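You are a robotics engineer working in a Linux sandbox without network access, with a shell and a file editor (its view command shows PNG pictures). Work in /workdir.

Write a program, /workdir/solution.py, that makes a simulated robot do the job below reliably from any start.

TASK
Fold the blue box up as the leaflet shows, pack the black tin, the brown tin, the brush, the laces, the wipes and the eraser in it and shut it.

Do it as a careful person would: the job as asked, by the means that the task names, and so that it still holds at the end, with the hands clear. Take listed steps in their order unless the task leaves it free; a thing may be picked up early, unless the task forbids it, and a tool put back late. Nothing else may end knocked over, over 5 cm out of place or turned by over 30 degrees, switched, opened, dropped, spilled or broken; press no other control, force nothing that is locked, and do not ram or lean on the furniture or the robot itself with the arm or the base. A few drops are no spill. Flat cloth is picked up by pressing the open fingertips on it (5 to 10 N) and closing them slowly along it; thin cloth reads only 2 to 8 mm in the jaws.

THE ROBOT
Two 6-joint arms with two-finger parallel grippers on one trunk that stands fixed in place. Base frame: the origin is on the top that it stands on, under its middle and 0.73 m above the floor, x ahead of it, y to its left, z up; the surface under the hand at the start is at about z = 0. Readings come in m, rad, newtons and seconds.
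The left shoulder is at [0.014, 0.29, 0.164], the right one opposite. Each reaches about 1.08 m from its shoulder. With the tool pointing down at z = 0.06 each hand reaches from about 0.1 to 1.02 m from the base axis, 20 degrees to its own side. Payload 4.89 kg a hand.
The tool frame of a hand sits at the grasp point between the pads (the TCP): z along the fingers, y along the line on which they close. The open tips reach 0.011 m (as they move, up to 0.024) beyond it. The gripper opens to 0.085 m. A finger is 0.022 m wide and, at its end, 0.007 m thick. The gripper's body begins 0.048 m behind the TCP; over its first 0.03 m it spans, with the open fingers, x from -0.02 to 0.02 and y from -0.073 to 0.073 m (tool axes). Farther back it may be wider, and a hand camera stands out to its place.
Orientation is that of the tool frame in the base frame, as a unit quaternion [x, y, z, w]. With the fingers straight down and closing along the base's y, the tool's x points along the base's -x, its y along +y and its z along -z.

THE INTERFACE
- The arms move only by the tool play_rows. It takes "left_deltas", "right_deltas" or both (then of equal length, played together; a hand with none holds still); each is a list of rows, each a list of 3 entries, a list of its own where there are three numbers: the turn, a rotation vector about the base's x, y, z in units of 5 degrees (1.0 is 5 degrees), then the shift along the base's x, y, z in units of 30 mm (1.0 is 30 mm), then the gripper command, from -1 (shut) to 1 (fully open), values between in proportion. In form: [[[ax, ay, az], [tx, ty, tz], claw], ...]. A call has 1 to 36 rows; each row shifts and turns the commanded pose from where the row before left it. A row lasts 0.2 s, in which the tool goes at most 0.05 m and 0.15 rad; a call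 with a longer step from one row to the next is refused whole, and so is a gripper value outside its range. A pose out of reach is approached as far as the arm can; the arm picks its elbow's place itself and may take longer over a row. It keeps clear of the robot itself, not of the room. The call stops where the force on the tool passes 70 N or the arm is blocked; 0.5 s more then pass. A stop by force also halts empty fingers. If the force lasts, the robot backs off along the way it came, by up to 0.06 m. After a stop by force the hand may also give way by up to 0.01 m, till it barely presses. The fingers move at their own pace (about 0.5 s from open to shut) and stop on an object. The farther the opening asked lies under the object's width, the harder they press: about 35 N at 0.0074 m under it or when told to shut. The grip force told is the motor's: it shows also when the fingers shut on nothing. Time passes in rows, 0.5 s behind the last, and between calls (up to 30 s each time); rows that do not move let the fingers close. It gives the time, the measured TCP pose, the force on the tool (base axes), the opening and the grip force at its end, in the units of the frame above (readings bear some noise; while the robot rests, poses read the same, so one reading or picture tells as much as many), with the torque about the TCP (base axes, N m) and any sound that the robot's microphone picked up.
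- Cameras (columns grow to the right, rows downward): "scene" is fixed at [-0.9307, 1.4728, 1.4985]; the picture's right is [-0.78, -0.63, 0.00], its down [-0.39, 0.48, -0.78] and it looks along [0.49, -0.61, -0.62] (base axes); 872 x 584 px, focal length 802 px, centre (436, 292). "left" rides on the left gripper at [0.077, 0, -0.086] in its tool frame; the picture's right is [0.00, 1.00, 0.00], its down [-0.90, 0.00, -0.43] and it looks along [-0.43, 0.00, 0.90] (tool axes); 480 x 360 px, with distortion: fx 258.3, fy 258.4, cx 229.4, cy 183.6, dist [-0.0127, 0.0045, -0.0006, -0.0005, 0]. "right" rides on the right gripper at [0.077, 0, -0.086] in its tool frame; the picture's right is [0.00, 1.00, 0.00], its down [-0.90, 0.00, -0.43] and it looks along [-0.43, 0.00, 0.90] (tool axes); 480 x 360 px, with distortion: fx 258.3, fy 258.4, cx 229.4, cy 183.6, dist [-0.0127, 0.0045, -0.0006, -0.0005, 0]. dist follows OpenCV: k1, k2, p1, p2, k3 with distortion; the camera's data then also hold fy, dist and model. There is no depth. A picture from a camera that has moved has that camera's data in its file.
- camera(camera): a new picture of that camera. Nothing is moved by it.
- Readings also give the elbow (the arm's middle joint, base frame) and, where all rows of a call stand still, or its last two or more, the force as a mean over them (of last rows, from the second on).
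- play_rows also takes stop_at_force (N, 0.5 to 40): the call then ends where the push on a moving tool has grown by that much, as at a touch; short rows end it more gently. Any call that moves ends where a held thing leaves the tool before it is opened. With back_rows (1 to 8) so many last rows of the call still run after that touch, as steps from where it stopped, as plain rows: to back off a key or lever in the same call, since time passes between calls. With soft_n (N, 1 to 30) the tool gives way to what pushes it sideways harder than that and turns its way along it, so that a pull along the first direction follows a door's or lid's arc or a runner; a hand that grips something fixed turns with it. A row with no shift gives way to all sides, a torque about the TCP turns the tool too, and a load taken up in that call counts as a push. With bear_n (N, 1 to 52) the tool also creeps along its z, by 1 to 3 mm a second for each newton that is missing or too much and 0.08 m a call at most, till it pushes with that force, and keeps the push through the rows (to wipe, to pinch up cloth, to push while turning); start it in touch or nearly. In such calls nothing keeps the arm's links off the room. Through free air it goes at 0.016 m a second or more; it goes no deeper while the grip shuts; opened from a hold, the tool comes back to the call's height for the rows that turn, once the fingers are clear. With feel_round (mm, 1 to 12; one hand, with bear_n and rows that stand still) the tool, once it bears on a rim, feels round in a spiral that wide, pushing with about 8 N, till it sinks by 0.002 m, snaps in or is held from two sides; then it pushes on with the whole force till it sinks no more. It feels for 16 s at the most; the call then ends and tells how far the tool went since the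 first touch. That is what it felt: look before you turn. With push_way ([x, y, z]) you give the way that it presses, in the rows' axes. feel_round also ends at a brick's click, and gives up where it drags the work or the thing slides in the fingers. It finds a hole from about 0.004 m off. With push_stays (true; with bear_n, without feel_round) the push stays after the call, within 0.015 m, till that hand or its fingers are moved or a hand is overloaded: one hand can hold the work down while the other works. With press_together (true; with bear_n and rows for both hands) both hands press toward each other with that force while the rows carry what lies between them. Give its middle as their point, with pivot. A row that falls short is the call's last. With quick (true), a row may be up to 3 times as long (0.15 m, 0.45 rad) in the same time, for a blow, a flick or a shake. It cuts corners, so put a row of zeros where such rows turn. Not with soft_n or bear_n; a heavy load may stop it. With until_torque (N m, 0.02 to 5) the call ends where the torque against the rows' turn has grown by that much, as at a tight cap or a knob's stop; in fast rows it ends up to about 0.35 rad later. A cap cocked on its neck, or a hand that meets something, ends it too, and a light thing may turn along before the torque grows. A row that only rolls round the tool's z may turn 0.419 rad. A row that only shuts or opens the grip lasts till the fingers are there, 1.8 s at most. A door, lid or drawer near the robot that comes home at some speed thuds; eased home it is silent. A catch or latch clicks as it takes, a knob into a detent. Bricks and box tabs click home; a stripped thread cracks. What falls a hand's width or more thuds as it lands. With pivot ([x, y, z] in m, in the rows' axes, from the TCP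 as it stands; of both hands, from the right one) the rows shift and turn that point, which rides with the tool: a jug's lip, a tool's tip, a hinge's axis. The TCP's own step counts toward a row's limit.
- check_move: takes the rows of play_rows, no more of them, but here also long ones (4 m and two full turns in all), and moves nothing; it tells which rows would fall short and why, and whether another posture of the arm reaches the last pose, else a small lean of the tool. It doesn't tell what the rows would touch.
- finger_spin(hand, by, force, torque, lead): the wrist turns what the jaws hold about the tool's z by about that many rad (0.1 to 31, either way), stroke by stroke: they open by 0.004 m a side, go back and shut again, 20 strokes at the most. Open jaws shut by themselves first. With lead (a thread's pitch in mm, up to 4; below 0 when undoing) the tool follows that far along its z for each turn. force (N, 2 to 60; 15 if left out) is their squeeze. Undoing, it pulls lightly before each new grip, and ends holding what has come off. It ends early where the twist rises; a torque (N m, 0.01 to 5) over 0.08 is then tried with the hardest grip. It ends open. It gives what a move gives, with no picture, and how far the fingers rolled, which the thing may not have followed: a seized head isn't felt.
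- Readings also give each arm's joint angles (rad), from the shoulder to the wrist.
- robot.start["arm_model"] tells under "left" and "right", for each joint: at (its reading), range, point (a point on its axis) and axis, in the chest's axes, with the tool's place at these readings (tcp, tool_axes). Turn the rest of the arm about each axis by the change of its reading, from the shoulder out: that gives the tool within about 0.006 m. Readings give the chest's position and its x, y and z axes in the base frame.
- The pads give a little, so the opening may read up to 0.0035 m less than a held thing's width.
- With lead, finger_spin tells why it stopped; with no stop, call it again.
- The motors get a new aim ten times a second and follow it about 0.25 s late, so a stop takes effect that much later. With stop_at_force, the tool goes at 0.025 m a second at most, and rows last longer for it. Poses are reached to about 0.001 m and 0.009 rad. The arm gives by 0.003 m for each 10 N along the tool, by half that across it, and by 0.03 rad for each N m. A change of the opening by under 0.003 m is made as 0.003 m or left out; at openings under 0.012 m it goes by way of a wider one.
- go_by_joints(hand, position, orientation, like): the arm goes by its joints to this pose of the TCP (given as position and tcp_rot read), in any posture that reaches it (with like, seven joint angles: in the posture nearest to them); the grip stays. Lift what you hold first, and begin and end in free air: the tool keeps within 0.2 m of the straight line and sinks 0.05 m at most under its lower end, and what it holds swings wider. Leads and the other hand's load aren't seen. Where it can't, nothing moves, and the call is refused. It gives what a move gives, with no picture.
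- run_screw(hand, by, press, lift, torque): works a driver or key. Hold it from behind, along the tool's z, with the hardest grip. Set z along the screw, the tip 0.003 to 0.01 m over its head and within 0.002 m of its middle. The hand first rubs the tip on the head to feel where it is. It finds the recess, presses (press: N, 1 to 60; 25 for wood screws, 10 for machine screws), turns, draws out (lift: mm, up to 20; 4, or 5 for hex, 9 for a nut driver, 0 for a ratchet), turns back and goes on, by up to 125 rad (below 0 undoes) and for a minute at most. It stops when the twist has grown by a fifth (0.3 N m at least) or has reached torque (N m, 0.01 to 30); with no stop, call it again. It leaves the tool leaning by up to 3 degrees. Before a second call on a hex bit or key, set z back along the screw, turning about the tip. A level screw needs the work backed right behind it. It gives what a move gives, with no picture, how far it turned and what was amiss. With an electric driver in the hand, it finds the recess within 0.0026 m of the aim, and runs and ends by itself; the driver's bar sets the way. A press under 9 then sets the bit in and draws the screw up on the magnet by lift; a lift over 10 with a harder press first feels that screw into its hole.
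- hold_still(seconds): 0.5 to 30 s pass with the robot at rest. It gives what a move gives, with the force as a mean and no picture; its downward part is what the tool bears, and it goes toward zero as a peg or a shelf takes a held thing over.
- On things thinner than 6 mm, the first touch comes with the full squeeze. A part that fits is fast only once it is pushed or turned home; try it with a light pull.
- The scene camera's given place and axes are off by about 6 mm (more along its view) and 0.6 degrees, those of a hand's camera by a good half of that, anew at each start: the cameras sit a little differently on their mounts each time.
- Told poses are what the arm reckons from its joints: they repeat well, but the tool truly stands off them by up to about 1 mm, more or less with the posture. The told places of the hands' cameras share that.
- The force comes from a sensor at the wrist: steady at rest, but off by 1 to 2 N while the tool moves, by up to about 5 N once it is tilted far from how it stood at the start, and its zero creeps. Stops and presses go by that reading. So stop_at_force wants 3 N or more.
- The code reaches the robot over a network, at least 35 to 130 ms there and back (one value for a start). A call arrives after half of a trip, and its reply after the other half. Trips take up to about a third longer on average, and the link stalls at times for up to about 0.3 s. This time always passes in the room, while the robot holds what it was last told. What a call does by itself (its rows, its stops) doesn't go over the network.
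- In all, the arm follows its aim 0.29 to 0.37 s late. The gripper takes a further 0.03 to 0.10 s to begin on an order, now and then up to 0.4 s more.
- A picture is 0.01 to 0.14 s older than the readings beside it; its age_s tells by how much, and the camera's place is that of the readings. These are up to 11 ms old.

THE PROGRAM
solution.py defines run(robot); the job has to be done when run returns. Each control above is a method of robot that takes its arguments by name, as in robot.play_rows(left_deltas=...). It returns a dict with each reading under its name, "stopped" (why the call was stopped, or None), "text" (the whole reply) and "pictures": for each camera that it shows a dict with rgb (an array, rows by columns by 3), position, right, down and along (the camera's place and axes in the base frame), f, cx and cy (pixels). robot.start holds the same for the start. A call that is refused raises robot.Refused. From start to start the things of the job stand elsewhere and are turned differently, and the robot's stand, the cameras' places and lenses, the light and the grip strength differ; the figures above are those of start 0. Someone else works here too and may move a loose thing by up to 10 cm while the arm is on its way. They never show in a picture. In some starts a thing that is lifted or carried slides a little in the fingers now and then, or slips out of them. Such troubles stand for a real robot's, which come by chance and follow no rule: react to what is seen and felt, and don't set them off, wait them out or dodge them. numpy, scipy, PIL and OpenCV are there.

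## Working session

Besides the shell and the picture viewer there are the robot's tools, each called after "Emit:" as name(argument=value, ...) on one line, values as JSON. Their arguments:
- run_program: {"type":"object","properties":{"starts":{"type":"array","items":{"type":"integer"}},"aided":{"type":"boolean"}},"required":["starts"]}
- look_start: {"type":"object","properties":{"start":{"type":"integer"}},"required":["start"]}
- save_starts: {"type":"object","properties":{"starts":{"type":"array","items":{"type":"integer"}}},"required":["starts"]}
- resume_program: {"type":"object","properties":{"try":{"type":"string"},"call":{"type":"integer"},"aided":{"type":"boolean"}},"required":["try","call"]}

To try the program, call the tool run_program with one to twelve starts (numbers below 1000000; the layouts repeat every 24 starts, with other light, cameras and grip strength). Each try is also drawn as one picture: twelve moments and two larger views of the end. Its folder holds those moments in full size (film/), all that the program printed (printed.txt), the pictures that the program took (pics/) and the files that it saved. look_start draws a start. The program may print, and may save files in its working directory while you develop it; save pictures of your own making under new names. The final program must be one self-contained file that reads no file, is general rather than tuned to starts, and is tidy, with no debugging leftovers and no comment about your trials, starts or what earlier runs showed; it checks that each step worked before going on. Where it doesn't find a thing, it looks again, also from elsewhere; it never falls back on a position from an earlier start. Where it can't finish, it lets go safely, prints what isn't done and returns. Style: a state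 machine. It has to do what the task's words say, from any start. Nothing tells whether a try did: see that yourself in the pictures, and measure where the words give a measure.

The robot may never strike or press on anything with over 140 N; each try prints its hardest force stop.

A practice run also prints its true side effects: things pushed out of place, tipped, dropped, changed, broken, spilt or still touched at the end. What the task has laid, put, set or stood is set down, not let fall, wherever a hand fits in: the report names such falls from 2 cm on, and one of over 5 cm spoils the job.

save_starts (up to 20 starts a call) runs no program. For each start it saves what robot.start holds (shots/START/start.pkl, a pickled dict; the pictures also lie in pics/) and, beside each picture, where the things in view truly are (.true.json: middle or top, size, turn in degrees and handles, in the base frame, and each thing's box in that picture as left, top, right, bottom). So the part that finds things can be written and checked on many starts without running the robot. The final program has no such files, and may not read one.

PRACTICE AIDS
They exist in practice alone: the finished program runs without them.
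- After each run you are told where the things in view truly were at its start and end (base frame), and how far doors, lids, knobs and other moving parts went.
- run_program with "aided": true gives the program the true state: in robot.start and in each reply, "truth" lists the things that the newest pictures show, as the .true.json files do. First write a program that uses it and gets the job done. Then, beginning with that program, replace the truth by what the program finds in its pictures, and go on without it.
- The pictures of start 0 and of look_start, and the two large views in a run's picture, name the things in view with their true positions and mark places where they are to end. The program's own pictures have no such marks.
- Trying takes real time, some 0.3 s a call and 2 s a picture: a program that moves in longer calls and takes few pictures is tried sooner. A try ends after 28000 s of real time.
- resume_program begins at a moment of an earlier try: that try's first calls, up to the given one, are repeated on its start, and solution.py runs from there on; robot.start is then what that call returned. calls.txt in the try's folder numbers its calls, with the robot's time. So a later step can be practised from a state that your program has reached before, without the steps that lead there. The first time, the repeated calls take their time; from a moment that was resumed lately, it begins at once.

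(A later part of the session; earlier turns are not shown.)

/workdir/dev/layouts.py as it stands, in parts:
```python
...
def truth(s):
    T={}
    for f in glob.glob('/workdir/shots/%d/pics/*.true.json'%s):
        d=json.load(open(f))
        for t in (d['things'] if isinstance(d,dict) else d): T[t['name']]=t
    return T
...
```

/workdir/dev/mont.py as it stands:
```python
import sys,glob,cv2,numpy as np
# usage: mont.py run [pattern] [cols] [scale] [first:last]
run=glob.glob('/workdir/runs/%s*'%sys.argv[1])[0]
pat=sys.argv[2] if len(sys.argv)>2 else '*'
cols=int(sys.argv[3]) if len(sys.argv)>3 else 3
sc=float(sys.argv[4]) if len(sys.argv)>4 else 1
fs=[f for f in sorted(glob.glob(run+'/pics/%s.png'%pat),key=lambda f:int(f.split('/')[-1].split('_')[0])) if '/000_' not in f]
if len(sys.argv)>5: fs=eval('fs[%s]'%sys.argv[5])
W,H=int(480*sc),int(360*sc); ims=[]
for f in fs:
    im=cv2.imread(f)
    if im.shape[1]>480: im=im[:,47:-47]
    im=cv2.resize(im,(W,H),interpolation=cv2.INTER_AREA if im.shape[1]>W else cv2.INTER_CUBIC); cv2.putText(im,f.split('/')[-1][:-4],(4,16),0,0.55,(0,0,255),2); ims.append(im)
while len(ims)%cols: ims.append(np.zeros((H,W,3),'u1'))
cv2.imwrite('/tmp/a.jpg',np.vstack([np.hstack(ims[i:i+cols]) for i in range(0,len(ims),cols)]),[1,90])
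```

```bash
cd /workdir && cat dev/f1.py; for f in e21 e22 e27 e29 e30 e33 e40 e42 e45; do echo "## $f"; cat dev/$f.py; done
```

```text
arc=lambda r,a:(r*math.cos(math.radians(a)),r*math.sin(math.radians(a)))
def flap(box,hinge,out,yaw):
    o=box.way(out); H=box.at(*hinge,0)
    return lambda u,h,lean=-3:Pose(H+o*u+UP*h,box.yaw+yaw,o*lean,0,(-FINGER_HALF,0))
def hold(rig,h,hp):
    rig.go(**{h:[hp.at_height(0.12),hp.at_height(0.015)]}); rig.sync(h)
    rig.go(**{h:hp.at_height(-0.005)},step=0.006)
def free(rig,h,z=0.12): rig.go(**{h:rig.aim[h].at_height(z)})
def lift(rig,box,push,pp,L,over=0.006,top=40):
    P=lambda p,**k:rig.go(**{push:p},**k)
    P([pp(L+0.008,0.12),pp(L+0.006,0.008)]); rig.sync(push)
    P(pp(L+0.006,-0.001),step=0.005,rest=2); show(rig,box,'down')
    P([pp(L-0.002,-0.0015),pp(L-over,-0.002)],step=0.004); show(rig,box,'press')
    r=L-over
    P([pp(arc(r,a)[0],arc(r,a)[1]-0.002*(1-a/top)) for a in range(5,top+1,5)],step=0.01); show(rig,box,'lift')
    rig.wait(2)
    P([pp(L+0.006,arc(L,top)[1]),pp(L+0.006,0.005)],step=0.01); show(rig,box,'rest',push)
def crease(rig,box,push,pp,L,top):
    P=lambda p,**k:rig.go(**{push:p},**k)
    P([pp(arc(L,a)[0]+0.0015,max(0.005,arc(L,a)[1]-0.014),0) for a in range(20,81,10)],step=0.01)
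    way=[pp(arc(L-0.014,a)[0]+arc(0.0015,a)[1],arc(L-0.014,a)[1]-arc(0.0015,a)[0]+0.0015,0) for a in np.linspace(90,top,6)]
    P(way,step=0.01); show(rig,box,'top'); rig.wait(8)
    P(way[::-1]+[pp(0.025,L-0.01,0),pp(0.025,0.12,0)],step=0.02); show(rig,box,'done','')
def side(rig,box,sx,push,h):
    pp=flap(box,(sx*0.1065,0),0 if sx>0 else 180,{'A':-180,'B':180}[push] if sx>0 else 0)
    hold(rig,h,Pose(box.at(-sx*0.05,0,0),box.yaw+({'A':-180,'B':180}[h] if sx<0 else 0),box.way(0)*-sx*10,0.06))
    lift(rig,box,push,pp,0.0535); crease(rig,box,push,pp,0.0535,138); free(rig,h)
def pinch(rig,box,h,sx,y,lean=14):
    sy=1 if h=='A' else -1
    p=Pose(box.at(sx*(0.1065+0.03*0.14),y,0.03),box.yaw-90*sy,box.way(0)*8*sx+box.way(90)*lean*sy,0.04)
    rig.go(**{h:[p.at_height(0.12),p.shifted(-p.axes[:,2]*0.04)]}); rig.sync(h)
    rig.go(**{h:p.shifted(p.axes[:,2]*-0.0015)},step=0.015)
    rig.go(**{h:rig.aim[h].like(p.but(width=0))},rest=2); show(rig,box,'pinch',h)
    return p
def unpinch(rig,h,p):
    rig.go(**{h:rig.aim[h].like(p)},rest=1)
    q=rig.aim[h].shifted(-p.axes[:,2]*0.04)
    rig.go(**{h:[q,q.at_height(0.12)]})
def ear(rig,box,sx,sy,top=152):
    h='A' if sy>0 else 'B'; o='B' if sy>0 else 'A'
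    def at(a,gap=0.0,r=0.036):
        c,s=arc(1,a); d=np.array([-sx*s,sy*c]); n=np.array([sx*c,sy*s])
        q=np.array([sx*0.111,sy*0.0835])+r*d+n*(0.0015+gap+0.013*abs(c)+0.011*abs(s))
        return Pose(box.at(*q,0.028),box.yaw-90*sy,box.way(90)*(-12*max(0,a-60)/90 if h=='B' else 0))
    P=lambda p,**k:rig.go(**{h:p},**k)
    rig.go(**{h:at(0,0.012).at_height(0.12),o:Pose(box.at(sx*0.11,-sy*0.06,0.12),box.yaw+90*sy,width=0.04)})
    p=pinch(rig,box,o,sx,-sy*0.055,0 if o=='A' else 12)
    P([at(0,0.012)]); rig.sync(h)
    P([at(a) for a in range(0,31,15)],step=0.012,rest=2); show(rig,box,'ear30',h)
    P([at(a) for a in range(45,91,15)],step=0.012,rest=2); show(rig,box,'ear90',h)
    P([at(a) for a in np.linspace(100,top,5)],step=0.012); rig.wait(8); show(rig,box,'ear top')
    P([at(a) for a in np.linspace(top,75,5)]+[at(75).at_height(0.12)],step=0.02)
    unpinch(rig,o,p); see(rig)
def drag(rig,box,goal,h,sx,y):
    p=pinch(rig,box,h,sx,y,0)
    q=rig.aim[h]; d=goal.yaw-box.yaw
    rig.go(**{h:q.but(point=goal.at(*box.local(q.point)),yaw=q.yaw+d,lean=turn(d)@q.lean)},step=0.015,swing=3)
    unpinch(rig,h,p); snap(rig); print('dragged',truebox(rig),goal)
def roll(rig,box,X=0.0):
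    P=lambda p,**k:rig.go(B=p,**k)
    # point = inner pad's face at the tip
    q=lambda y,z,w=0.05:Pose(box.at(X,y,z),box.yaw,(0,0,0),w,(0,w/2))
    P([q(-0.165,0.15),q(-0.165,0.085)]); rig.sync('B')
    P(q(-0.10,0.088),step=0.01,rest=1); show(rig,box,'up','B')
    for y,z in((-0.075,0.088),(-0.055,0.075),(-0.047,0.062),(-0.046,0.05),(-0.046,0.04),(-0.046,0.03)):
        P(q(y,z),step=0.006,rest=1); show(rig,box,(y,z),'B')
    for w in (0.04,0.03,0.022,0.016,0.01):
        P(Pose(box.at(X,-0.0895 if w>0.01 else -0.088,0.024),box.yaw,(0,0,0),w,(0,-w/2)),step=0.004,rest=2); show(rig,box,w,'B')
    see(rig,'scene','B','A')
def crease2(rig,box,push,pp,L,top):
    P=lambda p,**k:rig.go(**{push:p},**k)
    P([pp(arc(L,a)[0]+0.0015,max(0.005,arc(L,a)[1]-0.014),0) for a in range(20,81,10)],step=0.01)
    way=[pp(arc(L-0.012,a)[0]+arc(0.0015,a)[1],arc(L-0.012,a)[1]-arc(0.0015,a)[0]+0.0015,0) for a in np.linspace(90,top,7)]
    P(way,step=0.01); show(rig,box,'top'); rig.wait(8)
    P(way[::-1]+[pp(0.025,L-0.01,0),pp(0.025,0.12,0)],step=0.02); show(rig,box,'done','')
def lift2(rig,box,push,pp,L,over=0.006,top=40):
    P=lambda p,**k:rig.go(**{push:p},**k)
    P([pp(L+0.006,0.1),pp(L+0.006,0.008)]); rig.sync(push)
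    P(pp(L+0.006,-0.002),step=0.005,rest=1); z=rig.measured(push).point[2]; show(rig,box,'down')
    P([pp(L+0.006,z+0.0002),pp(L-over,z+0.0002)],step=0.003); show(rig,box,'press')
    r=L-over
    P([pp(arc(r,a)[0],arc(r,a)[1]+z-0.001) for a in range(5,top+1,5)],step=0.01); show(rig,box,'lift')
    rig.wait(2)
    P([pp(L+0.006,arc(L,top)[1]),pp(L+0.006,0.005)],step=0.01); show(rig,box,'rest',push)
## e21
def run(robot):
    rig=Rig(robot,True); snap(rig); box=truebox(rig)
    rig.go(A=Pose((0.25,0.12,0.12),-90),B=Pose((0.2,-0.08,0.15),90))
    hold(rig,'A',Pose(box.at(-0.02,0.045,0),box.yaw-90,box.way(90)*10,0.03)); see(rig)
    pp=flap(box,(-0.02,-0.1395),-90,90); L=0.057; over=0.004
    P=lambda p,**k:rig.go(B=p,**k)
    P([pp(L+0.008,0.12),pp(L+0.006,0.008)]); rig.sync('B')
    P(pp(L+0.006,-0.001),step=0.005,rest=2); show(rig,box,'down')
    P([pp(L-0.002,-0.001),pp(L-over,-0.0015)],step=0.004); show(rig,box,'press','B')
    r=L-over
    for a in range(10,51,10):
        P([pp(arc(r,b)[0],arc(r,b)[1]-0.0015) for b in (a-5,a)],step=0.01); show(rig,box,a,'B')
    rig.wait(3)
    P([pp(L+0.006,0.04),pp(L+0.006,0.003)],step=0.01); show(rig,box,'rest','B')
    for lo,hi in((20,51),(60,71),(80,91)):
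        P([pp(arc(L,a)[0]+0.0015,max(0.003,arc(L,a)[1]-0.014),0) for a in range(lo,hi,10)],step=0.01); show(rig,box,hi,'B')
    P(pp(-0.01,0.04,0),step=0.01); rig.wait(5); show(rig,box,'over','B')
    P([pp(0.06,0.04,0),pp(0.06,0.12,0)],step=0.02); see(rig,'scene','B')
## e22
def run(robot):
    rig=Rig(robot,True); snap(rig); box=truebox(rig)
    P=lambda p,**k:rig.go(B=p,**k)
    rig.go(A=rig.aim['A'].at_height(0.02)); 
    hold(rig,'A',Pose(box.at(-0.02,0.045,0),box.yaw-90,box.way(90)*10,0.03))
    g=lambda y,z,w,lean=0:Pose(box.at(-0.02,y,z),box.yaw,box.way(90)*lean,w)
    P([g(-0.147,0.12,0.075),g(-0.147,0.07,0.075)]); rig.sync('B')
    P(g(-0.146,0.029,0.075),step=0.015); P(rig.aim['B'].like(g(0,0,0)),rest=2); show(rig,box,'pinch','B')
    z0=rig.aim['B'].point[2]-0.0595*math.sin(math.radians(3))
    for lo in (10,40,70):
        P([g(-0.0865-arc(0.0595,a)[0],z0+arc(0.0595,a)[1],0) for a in (lo,lo+10,lo+20)],step=0.01); show(rig,box,lo+20)
    rig.wait(8); show(rig,box,'dwell'); see(rig)
    P(rig.aim['B'].like(g(0,0,0.075)),rest=2); P(rig.aim['B'].at_height(0.15)); see(rig,'scene','B')
## e27
def chain(rig):
    T=rig.T; a=0; p=np.array([-0.0865,0.0015]); out=[]
    for n,L in (('front wall',0.053),('wall top',0.007),('inner wall',0.05)):
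        a+=T['blue box '+n]['now']; p=p+np.array([-arc(L,a)[0],arc(L,a)[1]]); out.append(np.round(p*1000,1))
    print('      chain',*out,'dir %.0f'%a)
def run(robot):
    rig=Rig(robot,True); snap(rig); box=truebox(rig)
    rig.go(A=rig.aim['A'].at_height(0.02)); 
    hold(rig,'A',Pose(box.at(0,0.05,0),box.yaw-90,box.way(90)*14,0.03))
    X=0; W=0.03
    P=lambda p,**k:rig.go(B=p,**k)
    q=lambda y,z,w=W:Pose(box.at(X,y,z),box.yaw,(0,0,0),w,(0,w/2))
    P([q(-0.165,0.15),q(-0.165,0.085)]); rig.sync('B')
    P([q(-0.10,0.088),q(-0.075,0.088),q(-0.064,0.078),q(-0.061,0.066)],step=0.008,rest=1); show(rig,box,'up','B')
    for y,z in((-0.061,0.05),(-0.061,0.04),(-0.061,0.032)):
        P(q(y,z),step=0.005,rest=2); show(rig,box,(y,z),'B'); chain(rig)
    for w,z in ((0.026,0.03),(0.022,0.028),(0.018,0.026),(0.014,0.024),(0.010,0.022),(0,0.022)):
        P(Pose(box.at(X,-0.0895 if w>0.01 else -0.083-w/2,z),box.yaw,(0,0,0),w,(0,-w/2)),step=0.004,rest=3); show(rig,box,w,'B'); chain(rig)
    see(rig,'scene','B')
## e29
def run(robot):
    rig=Rig(robot,True); snap(rig); box=truebox(rig)
    p=lambda z,x=0.075,y=-0.083:Pose(box.at(x,y,z),box.yaw-180,box.way(0)*20,0)
    rig.aim['A']=p(0.05)
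    rig.go(A=p(0.046),step=0.003,rest=2); print(rig.reply['text']); print([k for k in rig.reply])
    rig.go(A=p(0.12))
    rig.go(B=rig.aim['B'].like(rig.aim['B'].but(width=0.03)),rest=2); rig.go(B=[rig.aim['B'].at_height(0.13),Pose((0.25,-0.25,0.15),90)])
    for x in (-0.06,0.0):
        q=lambda z:Pose(box.at(x,-0.076,z),box.yaw-180,(0,0,0),0)
        rig.go(A=[q(0.1),q(0.065)]); rig.sync('A')
        for z in (0.05,0.044,0.04):
            rig.go(A=q(z),step=0.003,rest=2); show(rig,box,z,'A')
        rig.go(A=q(0.1)); show(rig,box,'off','')
## e30
def crease2(rig,box,push,pp,L,top):
    P=lambda p,**k:rig.go(**{push:p},**k)
    P([pp(arc(L,a)[0]+0.0015,max(0.005,arc(L,a)[1]-0.014),0) for a in range(20,81,10)],step=0.01)
    way=[pp(arc(L-0.012,a)[0]+arc(0.0015,a)[1],arc(L-0.012,a)[1]-arc(0.0015,a)[0]+0.0015,0) for a in np.linspace(90,top,7)]
    P(way,step=0.01); show(rig,box,'top'); rig.wait(8)
    P(way[::-1]+[pp(0.025,L-0.01,0),pp(0.025,0.12,0)],step=0.02); show(rig,box,'done','')
def run(robot):
    rig=Rig(robot,True); snap(rig); box=truebox(rig)
    rig.go(A=[rig.aim['A'].at_height(0.13),Pose((0.27,0.17,0.13),-90)])
    p=Pose(box.at(0,-0.083,0.03),box.yaw,width=0.04)
    rig.go(B=[p.at_height(0.13),p.at_height(0.07)]); rig.sync('B'); rig.go(B=p,step=0.015); rig.go(B=rig.aim['B'].like(p.but(width=0)),rest=2)
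    goal=Place(0.25,-0.03,0); q=rig.aim['B']
    rig.go(B=q.but(point=goal.at(*box.local(q.point)),yaw=0),step=0.015); rig.go(B=rig.aim['B'].like(p),rest=1); rig.go(B=rig.aim['B'].at_height(0.13))
    snap(rig); box=truebox(rig); print(box)
    # far wing: pusher A, holder B
    rig.go(A=Pose(box.at(0.16,0.22,0.13),-180))
    hold(rig,'B',Pose(box.at(-0.04,0.19,0),box.yaw,box.way(0)*-10,0.06)); see(rig)
    pp=flap(box,(0.1016,0.235),0,-180)
    lift(rig,box,'A',pp,0.0444); crease2(rig,box,'A',pp,0.0444,160); free(rig,'B'); see(rig)
    # near wing: pusher A, holder B
    rig.go(B=Pose(box.at(0.05,0.05,0.13),90)); rig.go(A=Pose(box.at(-0.12,0.21,0.13),0)); rig.go(B=Pose(box.at(0.04,0.19,0.13),180))
    hold(rig,'B',Pose(box.at(0.04,0.19,0),box.yaw+180,box.way(0)*10,0.06)); see(rig)
    pp=flap(box,(-0.1016,0.205),180,0)
    lift(rig,box,'A',pp,0.0444); crease2(rig,box,'A',pp,0.0444,160); free(rig,'B'); see(rig)
## e33
def carry(rig,box,name,x,y,long,W,H):
    t=rig.T[name]; c=rig.mirror@t['centre']; th=t['yaw']*rig.mirror[1,1]
    yaw=0 if 'tin' in name else wrap(th+(90 if long else 0)-20,180)+20
    z=H-0.012
    p=Pose((c[0],c[1],z),yaw,width=min(OPEN,W+0.024))
    rig.go(B=[p.at_height(0.1),p.at_height(0.04)]); rig.sync('B')
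    g=p.but(width=W-0.006); rig.go(B=g.like(p),step=0.015); rig.go(B=g,rest=3); w=rig.opening('B')
    q=g.but(point=box.at(x,y,z+0.0035),yaw=box.yaw+(90 if long else 0))
    rig.go(B=[g.at_height(0.09),q.at_height(0.09),q.at_height(0.04)],carrying=True); rig.sync('B'); rig.go(B=q,step=0.01,carrying=True)
    f=rig.force('B'); rig.go(B=q.like(q.but(width=W+0.005)),rest=2); rig.go(B=rig.aim['B'].at_height(0.1)); snap(rig,'B')
    print(name,w,rig.read('B','grip_force'),f,np.round(box.local(rig.mirror@rig.T[name]['centre'])*1000),rig.T[name]['yaw'])
def run(robot):
    rig=Rig(robot,True); snap(rig); box=truebox(rig)
    rig.go(A=Pose((0.3,0.25,0.15),-90)); rig.go(B=Pose((0.28,-0.1,0.15),90)); snap(rig,'B','scene')
    for a in (('black tin',0.009,0.012,0,0.052,0.021),('eraser',0.013,0.059,1,0.052,0.018),('brown tin',0.065,0.026,0,0.052,0.021),('wipes',-0.057,0.033,0,0.044,0.02),('brush',-0.045,-0.035,0,0.032,0.023)):
        carry(rig,box,*a)
    p=Pose(box.at(0.04,-0.083,0.035),box.yaw,width=0.03)
    rig.go(B=[p.at_height(0.13),p.at_height(0.07)]); rig.sync('B'); rig.go(B=p,step=0.015); rig.go(B=rig.aim['B'].like(p.but(width=0)),rest=2)
    goal=Place(0.22,-0.13,0); q=rig.aim['B']
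    rig.go(B=q.but(point=goal.at(*box.local(q.point)),yaw=0),step=0.015); rig.go(B=rig.aim['B'].like(p),rest=1); rig.go(B=rig.aim['B'].at_height(0.13))
    snap(rig); box=truebox(rig); print(box)
    rig.go(B=Pose(box.at(0.0,0.12,0.13),90)); rig.go(A=Pose(box.at(0.04,0.33,0.13),-90))
    hp=Pose(box.at(0.0,0.175,0),box.yaw+90,box.way(90)*-10,0.06)
    hold(rig,'B',hp); rig.go(B=hp.at_height(-0.008)); see(rig)
    pp=flap(box,(0.03,0.303),90,-90)
    lift(rig,box,'A',pp,0.046); crease2(rig,box,'A',pp,0.046,166); free(rig,'B'); see(rig)
## e40
def closeit(rig,box,cams=('scene','B')):
    def S(tag): rig.T={}; snap(rig,*cams); show(rig,box,tag)
    p=Pose(box.at(0.04,-0.083,0.035),box.yaw,width=0.03)
    rig.go(B=[p.at_height(0.09),p.at_height(0.07)]); rig.sync('B'); rig.go(B=p,step=0.015); rig.go(B=rig.aim['B'].like(p.but(width=0)),rest=2)
    def g(a,w=0):
        c,s=arc(1,a); L=0.2175; d=0.025; l=min(a,40); cl,sl=arc(1,l)
        return Pose(box.at(0.0,0.0865+L*c-d*sl,0.0015+L*s+d*cl),box.yaw,box.way(90)*-l,w)
    rig.go(A=[g(0,0.07).at_height(0.1),g(0,0.07).at_height(0.06)]); rig.sync('A'); rig.go(A=g(0,0.07),step=0.015); rig.go(A=[g(0,0.05),g(0,0.03),g(0)],rest=2); show(rig,box,'pinch')
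    rig.go(A=[g(a) for a in range(5,76,5)],step=0.02); S(75)
    rig.wait(3)
    rig.go(A=[g(a) for a in range(70,44,-5)],step=0.02)
    rig.go(A=rig.aim['A'].like(g(0,0.07)),rest=2); rig.go(A=rig.aim['A'].shifted(-rig.aim['A'].axes[:,2]*0.04)); S('rel')
    def f(y,z,l=0,x=-0.03): return Pose(box.at(x,y,z),box.yaw-90,box.way(90)*l,0,(-FINGER_HALF,0))
    rig.go(A=[f(0.24,0.22),f(0.325,0.18),f(0.325,0.045)])
    rig.go(A=[f(0.0865+arc(0.2165,a)[0]+0.002,arc(0.2165,a)[1]-0.014) for a in range(15,91,5)],step=0.02)
    S(90)
    h=lambda a,s=0.148:f(0.0865-arc(s,a)[1]+0.002*arc(1,a)[0],0.0545+arc(s,a)[0]+0.002*arc(1,a)[1],min(15,a))
    rig.go(A=[h(a) for a in range(5,31,5)],step=0.02); S('lid30')
    b=lambda y,z:Pose(box.at(0.065,y,z),box.yaw+90,box.way(0)*15+box.way(90)*-10,0,(-FINGER_HALF,0))
    rig.go(B=rig.aim['B'].like(rig.aim['B'].but(width=0.03)),rest=2); rig.go(B=[rig.aim['B'].at_height(0.07),b(-0.125,0.085)])
    rig.go(A=[h(a) for a in range(35,71,5)],step=0.02); S('lid70')
    rig.go(B=[b(-0.10,0.078),b(-0.08,0.078),b(-0.071,0.078)],step=0.006,rest=2); S('pushed')
    rig.go(A=[h(73),h(76)],B=[b(-0.072,0.072),b(-0.073,0.066)],step=0.004,rest=2)
    rig.go(A=[h(79)],step=0.004,rest=2); S('79')
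    rig.go(B=[b(-0.10,0.07),b(-0.13,0.1)],step=0.01)
    rig.go(A=[h(85),h(90),h(92)],step=0.004,rest=2); print(rig.reply.get('heard')); rig.wait(5); S(92)
    rig.go(A=rig.aim['A'].at_height(0.13));  S('off')
    rig.wait(10); S('off10')
    rig.wait(30); S('off40')
def run(robot):
    rig=Rig(robot,True); snap(rig); box=truebox(rig)
    rig.go(A=Pose((0.25,0.22,0.13),-90)); rig.go(B=Pose((0.25,-0.05,0.13),90))
    p=Pose(box.at(0.04,-0.083,0.035),box.yaw,width=0.03)
    rig.go(B=[p.at_height(0.1),p.at_height(0.07)]); rig.sync('B'); rig.go(B=p,step=0.015); rig.go(B=rig.aim['B'].like(p.but(width=0)),rest=2)
    goal=Place(0.25,-0.10,0); q=rig.aim['B']
    show(rig,box,'pinch'); print(box)
    rig.go(B=q.but(point=goal.at(*box.local(q.point)),yaw=0),step=0.015); rig.go(B=rig.aim['B'].like(p),rest=1); rig.go(B=rig.aim['B'].at_height(0.08))
    snap(rig); box=truebox(rig); print(box)
    rig.go(B=Pose(box.at(0.0,0.12,0.1),90)); rig.go(A=Pose(box.at(0.04,0.33,0.1),-90))
    hp=Pose(box.at(0.0,0.175,0),box.yaw+90,box.way(90)*-10,0.06)
    hold(rig,'B',hp); rig.go(B=hp.at_height(-0.008)); see(rig)
    pp=flap(box,(0.05,0.303),90,-90)
    lift2(rig,box,'A',pp,0.046); crease2(rig,box,'A',pp,0.046,104); free(rig,'B'); see(rig)
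    closeit(rig,box)
## e42
def run(robot):
    rig=Rig(robot,True); snap(rig); box=truebox(rig)
    def S(tag): rig.T={}; snap(rig,'scene','B'); show(rig,box,tag)
    rig.aim['B']=rig.aim['B'].but(width=0); rig.aim['A']=rig.aim['A'].but(width=0.07)
    def f(y,z): return Pose(box.at(0,y,z),box.yaw,(0,0,0),0,(0,-0.013))
    rig.go(A=[f(0.24,0.22),f(0.325,0.18),f(0.325,0.045)])
    rig.go(A=[f(0.0865+arc(0.2165,a)[0]+0.002,arc(0.2165,a)[1]-0.014) for a in range(15,91,5)],step=0.02)
    S(90)
    W=0.075
    def h(a,s=0.068,l=None):
        c,n=arc(1,a)
        return Pose(box.at(0,0.0865-s*n+0.002*c,0.0545+s*c+0.002*n),box.yaw,box.way(90)*(l or np.interp(a,[20,70],[45,33])),W,(0,-W/2-np.interp(a,[20,55],[0.007,0])))
    def k(a,s=0.148):
        c,n=arc(1,a)
        return Pose(box.at(0,0.0865-s*n+0.002*c,0.0545+s*c+0.002*n),box.yaw,box.way(90)*np.interp(a,[0,10,70],[0,20,33]),0,(0,-np.interp(a,[0,20,55],[0.013,0.009,0])))
    rig.go(A=[k(a) for a in range(5,31,5)],step=0.02); S('lid30')
    b=lambda y,z:Pose(box.at(0.0,y,z),box.yaw+90,box.way(90)*-10,0,(-FINGER_HALF,0))
    rig.go(B=rig.aim['B'].like(rig.aim['B'].but(width=0.03)),rest=2); rig.go(B=[rig.aim['B'].at_height(0.07),b(-0.125,0.085)])
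    rig.go(A=[k(a) for a in range(35,71,5)],step=0.02); S('lid70')
    rig.go(A=[h(70,0.148-w*0.5).but(width=w,offset=(0,-w/2)) for w in (0.015,0.03,0.045,0.06,0.075)],rest=1); S('open')
    rig.go(A=h(70),step=0.01); S('slid')
    rig.go(B=[b(-0.10,0.08),b(-0.085,0.072),b(-0.072,0.066)],step=0.006,rest=2); S('pushed')
    q=rig.aim['A']
    rig.go(A=q.shifted((0,0,-0.006)),B=b(-0.073,0.063),step=0.003,rest=2); S('-6')
    rig.go(A=q.shifted((0,0,-0.013)),step=0.003,rest=2); S('-13')
    rig.go(B=[b(-0.10,0.07),b(-0.11,0.12)],step=0.01); S('away')
    t=lambda z:Pose(box.at(0,-0.066,z),box.yaw+90,box.way(90)*-10)
    rig.go(B=[t(0.12),t(0.09)]); rig.go(B=t(0.053),step=0.004,rest=2); print(rig.reply.get('heard')); rig.wait(5); S('home')
    rig.go(A=rig.aim['A'].shifted(-rig.aim['A'].axes[:,2]*0.08),B=t(0.13));  S('off')
    rig.wait(10); S('off10')
    rig.wait(30); S('off40')
## e45
def run(robot):
    rig=Rig(robot,True); snap(rig); box=truebox(rig)
    def S(tag): rig.T={}; snap(rig,'scene','B'); show(rig,box,tag)
    rig.aim['B']=rig.aim['B'].but(width=0); rig.aim['A']=rig.aim['A'].but(width=0)
    W=0.075
    def h(a,s=0.068,w=W):
        c,n=arc(1,a)
        return Pose(box.at(0,0.0865-s*n+0.002*c,0.0545+s*c+0.002*n),box.yaw,box.way(90)*33,w,(0,-w/2))
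    b=lambda y,z,l=3:Pose(box.at(0.0,y,z),box.yaw+90,box.way(90)*-l,0.0,(-FINGER_HALF,0))
    rig.go(B=b(-0.125,0.07))
    rig.go(A=[h(72,0.13-w*0.5,w) for w in (0,0.015,0.03,0.045,0.06,0.075)]+[h(73)],step=0.01,rest=1); S('open')
    rig.go(B=[b(-0.105,0.07),b(-0.09,0.066),b(-0.078,0.061),b(-0.075,0.06)],step=0.005,rest=2); S('pushed')
    q=rig.aim['A']
    rig.go(A=q.shifted((0,0,-0.005)),step=0.003,rest=2); S('-5')
    rig.go(A=q.shifted((0,0,-0.010)),B=b(-0.078,0.06),step=0.003,rest=2); S('-10')
    rig.go(A=q.shifted((0,0,-0.014)),B=b(-0.081,0.06),step=0.003,rest=2); S('-14')
    rig.go(B=[b(-0.10,0.07),b(-0.11,0.12)],step=0.01); S('away')
    t=lambda z:Pose(box.at(0,-0.055,z),box.yaw+90,box.way(90)*-3,0.0)
    rig.go(B=[t(0.12),t(0.09)])
    for z in (0.075,0.066,0.06,0.056,0.053):
        rig.go(B=t(z),step=0.004,rest=2); print(rig.reply.get('heard')); show(rig,box,z,'B')
        if rig.force('B')[2]>12: break
    rig.wait(5); S('home')
    rig.go(A=rig.aim['A'].shifted(-rig.aim['A'].axes[:,2]*0.08),B=t(0.13));  S('off')
    rig.wait(10); S('off10')
    rig.wait(30); S('off40')
```

```bash
cd /workdir && python dev/mont.py 051 '0*_[lr]*' 3 1.0; ls -la /tmp/a.jpg; cat runs/051_start17/printed.txt | head; python -c "
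import pickle
out,T=pickle.load(open('runs/051_start17/survey.pkl','rb'))
for k,v in T.items(): print(k,v)
print({k:v for k,v in out[0]['pic'].items() if k!='rgb'})
"
```

```text
-rw-r--r-- 1 agent agent 297499 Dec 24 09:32 /tmp/a.jpg
blue box {'name': 'blue box', 'centre': [0.169, 0.181, 0.002], 'size': [0.213, 0.173, 0.003], 'yaw': 12.0, 'tilt': 0, 'foot_top_z': [0.0, 0.003]}
black tin {'name': 'black tin', 'centre': [0.013, -0.116, 0.011], 'size': [0.052, 0.052, 0.021], 'yaw': -105.0, 'tilt': 0, 'foot_top_z': [0.0, 0.021]}
blue box inside {'name': 'blue box inside', 'top': [0.168, 0.183, 0.003], 'size': [0.186, 0.136], 'yaw': 12.0}
brown tin {'name': 'brown tin', 'centre': [0.187, -0.377, 0.011], 'size': [0.052, 0.052, 0.021], 'yaw': -171.0, 'tilt': 0, 'foot_top_z': [0.0, 0.021]}
brush {'name': 'brush', 'centre': [0.122, -0.193, 0.012], 'size': [0.092, 0.032, 0.023], 'yaw': 174.0, 'tilt': 0, 'foot_top_z': [0.0, 0.023]}
laces {'name': 'laces', 'centre': [0.146, -0.29, 0.009], 'size': [0.075, 0.03, 0.018], 'yaw': 12.0, 'tilt': 0, 'foot_top_z': [0.0, 0.018]}
wipes {'name': 'wipes', 'centre': [0.295, -0.131, 0.01], 'size': [0.066, 0.044, 0.02], 'yaw': 137.0, 'tilt': 0, 'foot_top_z': [0.0, 0.02]}
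eraser {'name': 'eraser', 'centre': [0.418, -0.186, 0.009], 'size': [0.052, 0.03, 0.018], 'yaw': -140.0, 'tilt': 0, 'foot_top_z': [0.0, 0.018]}
leaflet {'name': 'leaflet', 'centre': [0.56, 0.1, 0.133], 'size': [0.42, 0.193, 0.265], 'yaw': -84.0, 'tilt': 0, 'foot_top_z': [0.0, 0.265]}
blue box right front ear {'name': 'blue box right front ear', 'centre': [0.323, 0.1, 0.002], 'handles': [[0.323, 0.077, 0.002]], 'moves': 'turns', 'axis': [-0.98, -0.21, 0.0], 'pivot': [0.317, 0.129, 0.002], 'now': -0.0, 'shut_open': [90.0, 0.0]}
blue box right side {'name': 'blue box right side', 'centre': [0.299, 0.21, 0.002], 'moves': 'turns', 'axis': [0.21, -0.98, 0.0], 'pivot': [0.273, 0.204, 0.002], 'now': 0.0, 'shut_open': [90.0, 0.0]}
blue box right back ear {'name': 'blue box right back ear', 'centre': [0.274, 0.32, 0.002], 'handles': [[0.265, 0.341, 0.002]], 'moves': 'turns', 'axis': [0.98, 0.21, 0.0], 'pivot': [0.281, 0.291, 0.002], 'now': 0.0, 'shut_open': [90.0, 0.0]}
blue box front wall {'name': 'blue box front wall', 'centre': [0.193, 0.071, 0.002], 'moves': 'turns', 'axis': [-0.98, -0.21, 0.0], 'pivot': [0.187, 0.097, 0.002], 'now': -0.0, 'shut_open': [90.0, 0.0]}
blue box wall top {'name': 'blue box wall top', 'centre': [0.199, 0.041, 0.002], 'moves': 'turns', 'axis': [-0.98, -0.21, 0.0], 'pivot': [0.199, 0.045, 0.002], 'now': -0.0, 'shut_open': [90.0, 0.0]}
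blue box back wall {'name': 'blue box back wall', 'centre': [0.144, 0.292, 0.002], 'moves': 'turns', 'axis': [0.98, 0.21, 0.0], 'pivot': [0.15, 0.266, 0.002], 'now': -0.0, 'shut_open': [90.0, 0.0]}
blue box inner wall {'name': 'blue box inner wall', 'centre': [0.206, 0.013, 0.002], 'handles': [[0.21, -0.005, 0.002]], 'moves': 'turns', 'axis': [-0.98, -0.21, 0.0], 'pivot': [0.2, 0.038, 0.002], 'now': -0.0, 'shut_open': [90.0, 0.0]}
blue box left side {'name': 'blue box left side', 'centre': [0.039, 0.153, 0.002], 'moves': 'turns', 'axis': [-0.21, 0.98, 0.0], 'pivot': [0.065, 0.158, 0.002], 'now': 0.0, 'shut_open': [90.0, 0.0]}
blue box left front ear {'name': 'blue box left front ear', 'centre': [0.063, 0.043, 0.002], 'handles': [[0.078, 0.023, 0.002]], 'moves': 'turns', 'axis': [-0.98, -0.21, 0.0], 'pivot': [0.056, 0.071, 0.002], 'now': -0.0, 'shut_open': [90.0, 0.0]}
blue box right lid wing {'name': 'blue box right lid wing', 'centre': [0.24, 0.427, 0.002], 'handles': [[0.253, 0.443, 0.002]], 'moves': 'turns', 'axis': [0.21, -0.98, 0.0], 'pivot': [0.221, 0.419, 0.002], 'now': 0.0, 'shut_open': [90.0, 0.0]}
finished boot {'name': 'finished boot', 'centre': [0.637, -0.46, 0.045], 'size': [0.27, 0.095, 0.09], 'yaw': -82.0, 'tilt': 0, 'foot_top_z': [0.0, 0.09]}
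blue box lid {'name': 'blue box lid', 'centre': [0.121, 0.397, 0.002], 'moves': 'turns', 'axis': [0.98, 0.21, 0.0], 'pivot': [0.139, 0.318, 0.002], 'now': 0.0, 'shut_open': [90.0, 0.0]}
{'position': array([0.3604, 0.2003, 0.5   ]), 'right': array([-2.3e-03,  1.0e+00, -8.0e-04]), 'down': array([1.    , 0.0023, 0.0081]), 'along': array([ 8.1e-03, -8.0e-04, -1.0e+00]), 'f': 258.3, 'cx': 229.4, 'cy': 183.6, 'fy': 258.4, 'dist': array([-0.0127,  0.0045, -0.0006, -0.0005,  0.    ]), 'model': 'radial', 'age_s': 0.038}
```

View /tmp/a.jpg

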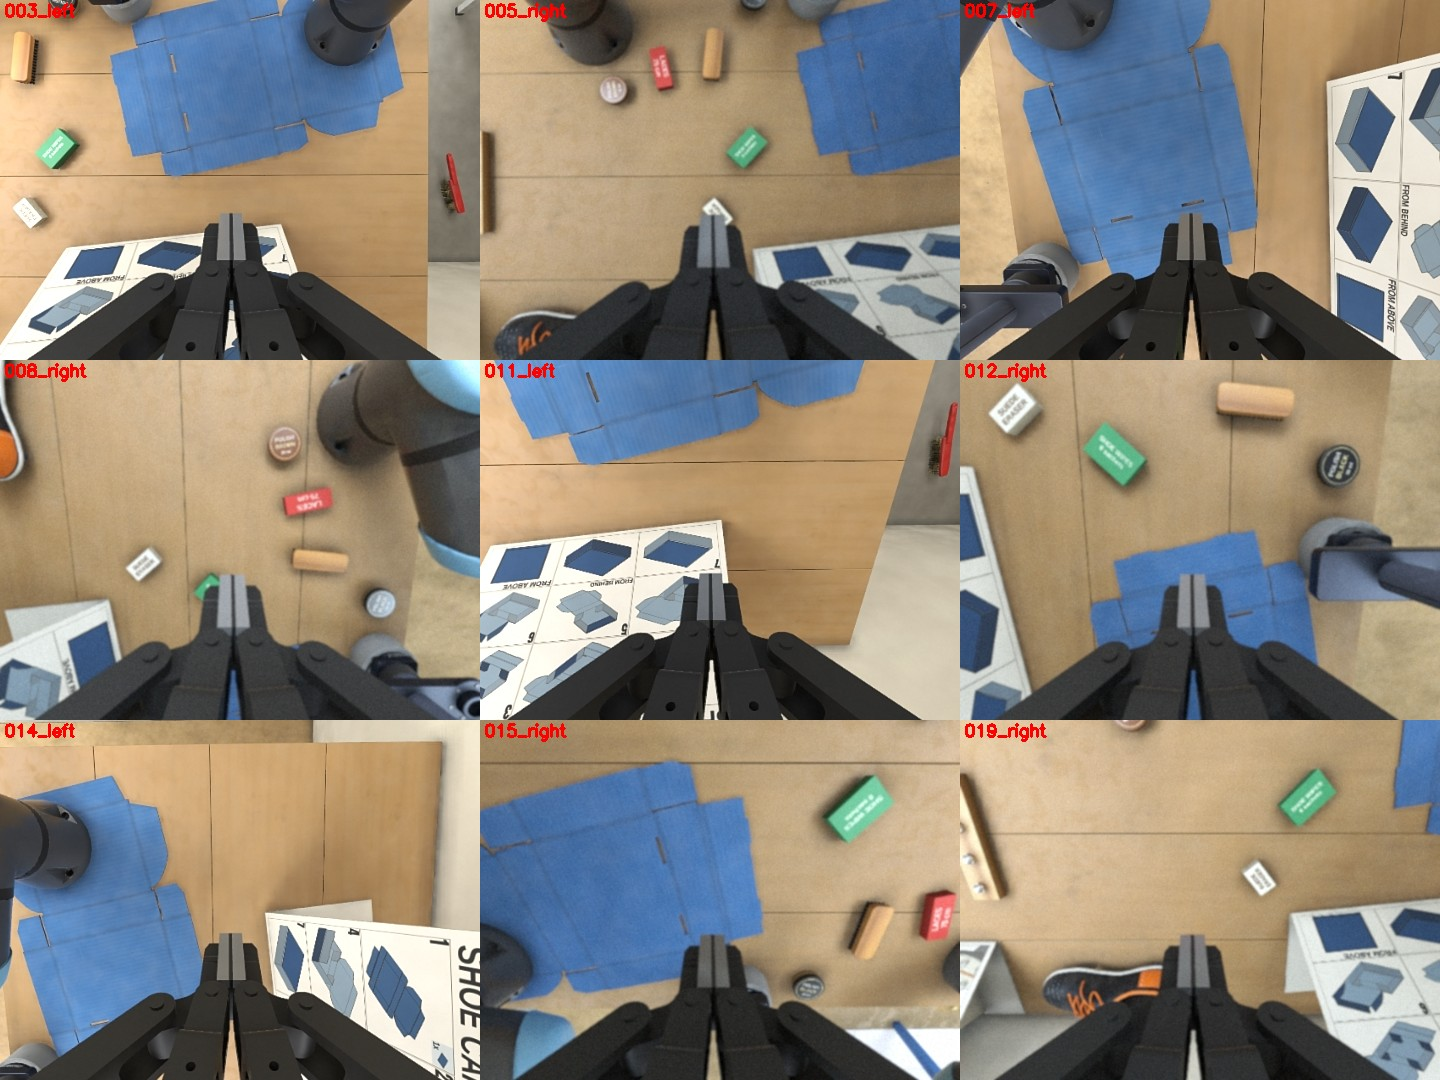

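```bash
cd /workdir && python dev/layouts.py; python - <<'E'
import sys; sys.path.insert(0,'dev')
from layouts import *
import collections
c=collections.Counter()
for s in range(24):
    for n in truth(s):
        if not n.startswith('blue'): c[n]+=1
print(c)
E
```

```text
0 ([0.109, 0.234], -3.0) leaf ([0.596, 0.155], -93.0) 6
1 ([0.233, -0.122], -172.0) leaf None 6
2 ([0.181, 0.17], 0.0) leaf ([0.447, 0.245], -89.0) 6
3 ([0.104, 0.184], -8.0) leaf ([0.644, -0.78], -90.0) 4
4 ([0.128, 0.231], 14.0) leaf ([0.451, 0.359], -83.0) 6
5 ([0.155, 0.188], 5.0) leaf ([0.539, 0.161], -95.0) 6
6 ([0.156, 0.175], -1.0) leaf ([0.644, -0.88], -90.0) 6
7 ([0.094, 0.224], 1.0) leaf ([0.481, 0.305], -90.0) 6
8 ([0.084, 0.159], 4.0) leaf ([0.644, -0.88], -90.0) 6
9 ([0.104, 0.196], -17.0) leaf ([0.644, -0.78], -90.0) 5
10 ([0.161, 0.227], -23.0) leaf ([0.493, 0.163], -88.0) 6
11 ([0.175, 0.167], 20.0) leaf ([0.579, 0.094], -77.0) 6
12 ([0.153, 0.222], 10.0) leaf ([0.573, 0.177], -73.0) 5
13 ([0.109, 0.219], 10.0) leaf ([0.508, 0.243], -100.0) 5
14 ([0.1, 0.232], -10.0) leaf ([0.452, 0.366], -86.0) 5
15 ([0.206, 0.27], -4.0) leaf ([0.467, 0.27], -90.0) 6
16 ([0.121, 0.166], 1.0) leaf ([0.644, -0.88], -90.0) 4
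17 ([0.169, 0.181], 12.0) leaf ([0.644, -0.88], -90.0) 6
18 ([0.242, 0.04], 37.0) leaf ([0.599, -0.01], -83.0) 6
19 ([0.071, 0.211], 28.0) leaf ([0.594, -0.83], -90.0) 5
20 ([0.158, 0.235], -23.0) leaf ([0.549, 0.205], -103.0) 6
21 ([0.162, -0.181], 180.0) leaf None 6
22 ([0.15, 0.198], -13.0) leaf ([0.458, 0.163], -91.0) 3
23 ([0.089, 0.232], -6.0) leaf ([0.548, 0.172], -90.0) 6
Counter({'brown tin': 24, 'black tin': 23, 'brush': 23, 'wipes': 22, 'leaflet': 22, 'laces': 20, 'eraser': 20, 'finished boot': 18})
```

View /tmp/a.png

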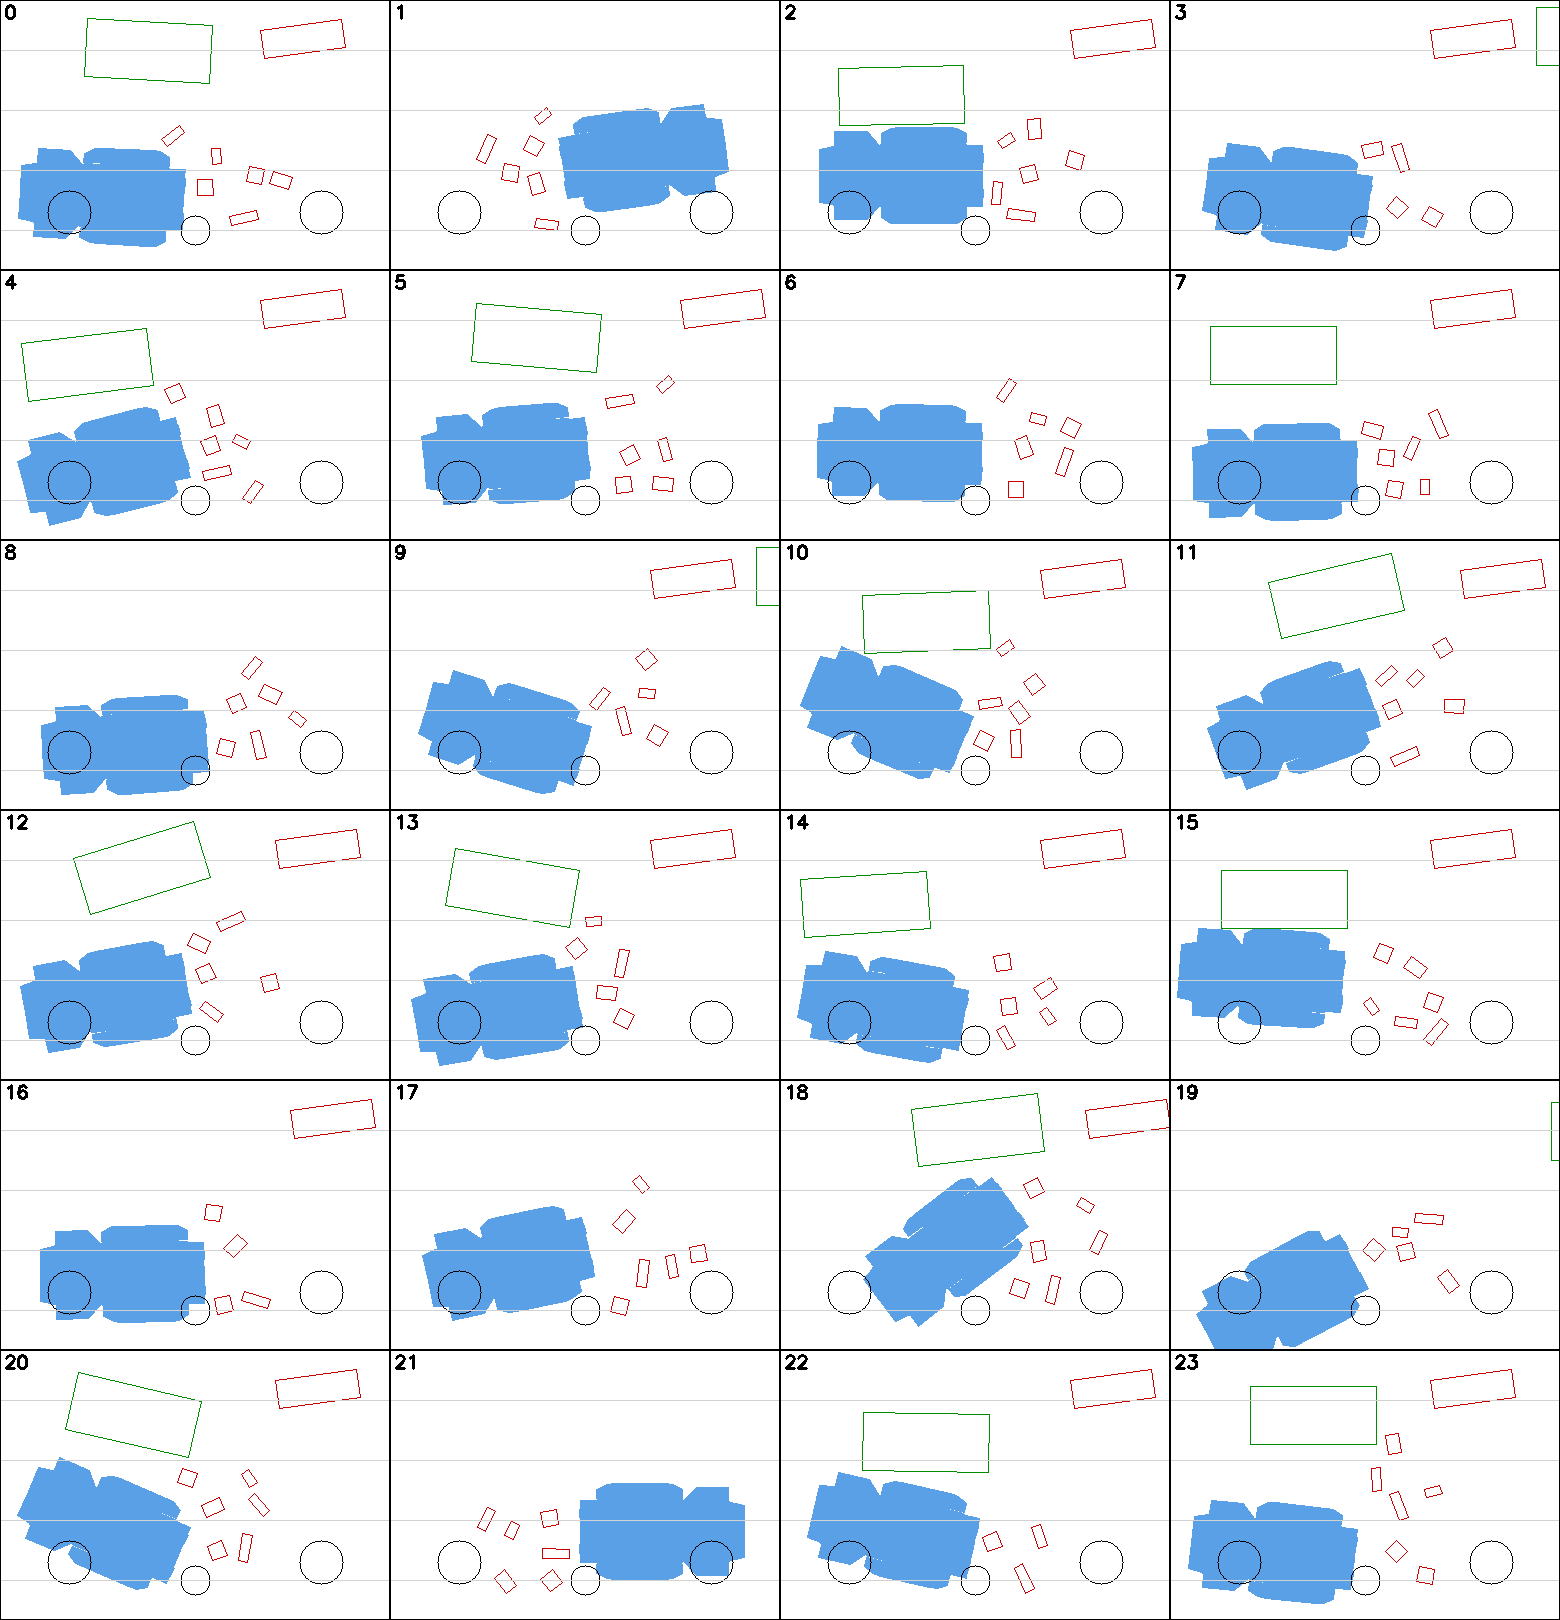

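```bash
cd /workdir && grep -rhoi ".\{0,120\}\(out of reach\|fall short\|approached as far\).\{0,200\}" runs/*/printed.txt runs/*/calls.txt | sort | uniq | cut -c1-400 | head -6; grep -rhoi "stopped.\{0,250\}" runs/*/calls.txt runs/*/printed.txt| cut -c1-260 | sed 's/[0-9.]\+/N/g' | sort | uniq -c | sort -rn | head -8; tail -3 runs/049_start1/calls.txt | cut -c1-300; for r in 031 033 034 044 049; do stat -c '%y' runs/${r}*/solution.py runs/${r}*/film.png | cut -c12-19 | tr '\n' ' '; wc -l < runs/$(ls runs | grep ^$r)/calls.txt; done
```

```text
80 A [ 30.4 131.  214.4] F[-0.4  1.3 -1.6] w0.0000 B [  0.5 -82.7  28.9] F[-2.  -1.1 10.3] w0.0096 ['right hand out of reach, approached as far as the arm can: row 3 (row 3: the arm would meet the other arm; short by 0.014 m and 0.0 rad)'] | box [0.253, 0.028, 0.002] 180.0 0 FW:89.8 IW:99.6 LBE:87.3 LS:88.8 RBE:88.1 RS:88.
down A [ 30.2 355.5  12.2] F[ 0.3  0.3 -0.3] w0.0000 B [  1.1 175.8   2.9] F[-2.4 -1.5 24. ] w0.0633 ["right hand out of reach, approached as far as the arm can: row 1 (row 1: the arm would meet the robot's body; short by 0.004 m and 0.0 rad)"] | box [0.253, 0.029, 0.002] 180.0 0 LBE:87.4 LW:92.1 LS:88.7 RBE:88.2 RS:88.7
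mast {'stopped': None, 'text': "left hand would fall short: row 3 (row 3: the arm would meet the robot's body; short by 0.092 m and 0.0 rad; no clear posture reaches the last pose from here)", 'truth': [{'name': 'blue box', 'centre': [0.109, 0.234, 0.002], '
near {'stopped': None, 'text': "left hand would fall short: row 1, 2 (row 1: the arm would meet the robot's body; short by 0.067 m and 0.0 rad; no clear posture reaches the last pose from here)", 'truth': [{'name': 'blue box', 'centre': [0.109, 0.234, 0.002]
other {'stopped': None, 'text': 'left hand would fall short: row 2, 3 (row 2: the arm would meet the other arm; short by 0.08 m and 0.0 rad; another posture of the arm reaches the last pose)', 'truth': [{'name': 'blue box', 'centre': [0.109, 0.234, 0.002], 's
right hand would fall short: row 25, 26, 27, 28, 29, 30, 31, 32, 33, 34 (row 25: the arm would meet the robot's body; short by 0.007 m and 0.0 rad; no clear posture reaches the last pose from here; it does with the tool turned 
      7 stopped)
      7 stopped in row N (right hand): the force on the tool changed by as much as was asked; the commanded pose now lies on the row's line, as far along as the tool got
      4 stopped in row N (right hand): the held thing left the tool; the commanded pose is now the measured one
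      4 stopped in row N (right hand): the force on the tool passed its limit at N N (the readings are from after the stop); the commanded pose is now the measured one
      3 stopped': None, 'text': 'every row is in reach', 'every row is in reach': '', 'truth': [{'name': 'blue box', 'centre': [N, N, N], 'size': [N, N, N], 'yaw': -N, 'tilt': N, 'foot_top_z': [N, N]}, {'name': 'black tin', 'centre':
      3 stopped in row N (left hand): the force on the tool passed its limit at N N (the readings are from after the stop); the commanded pose is now the measured one
      2 stopped in row N (right hand): the arm was blocked (upper arm on something outside); the commanded pose is now the measured one
      1 stopped': None, 'text': 'left hand would fall short: row N, N (row N: the arm would meet the other arm; short by N m and N rad; another posture of the arm reaches the last pose)', 'truth': [{'name': 'blue box', 'centre': [N, N, N], 'size': 
314 600.1 s hold_still
315 600.2 s camera
316 600.3 s camera
08:11:47 00:00:00 149
08:14:50 00:00:00 175
08:17:06 00:00:00 220
08:53:56 00:00:00 297
09:17:50 00:00:00 316
```

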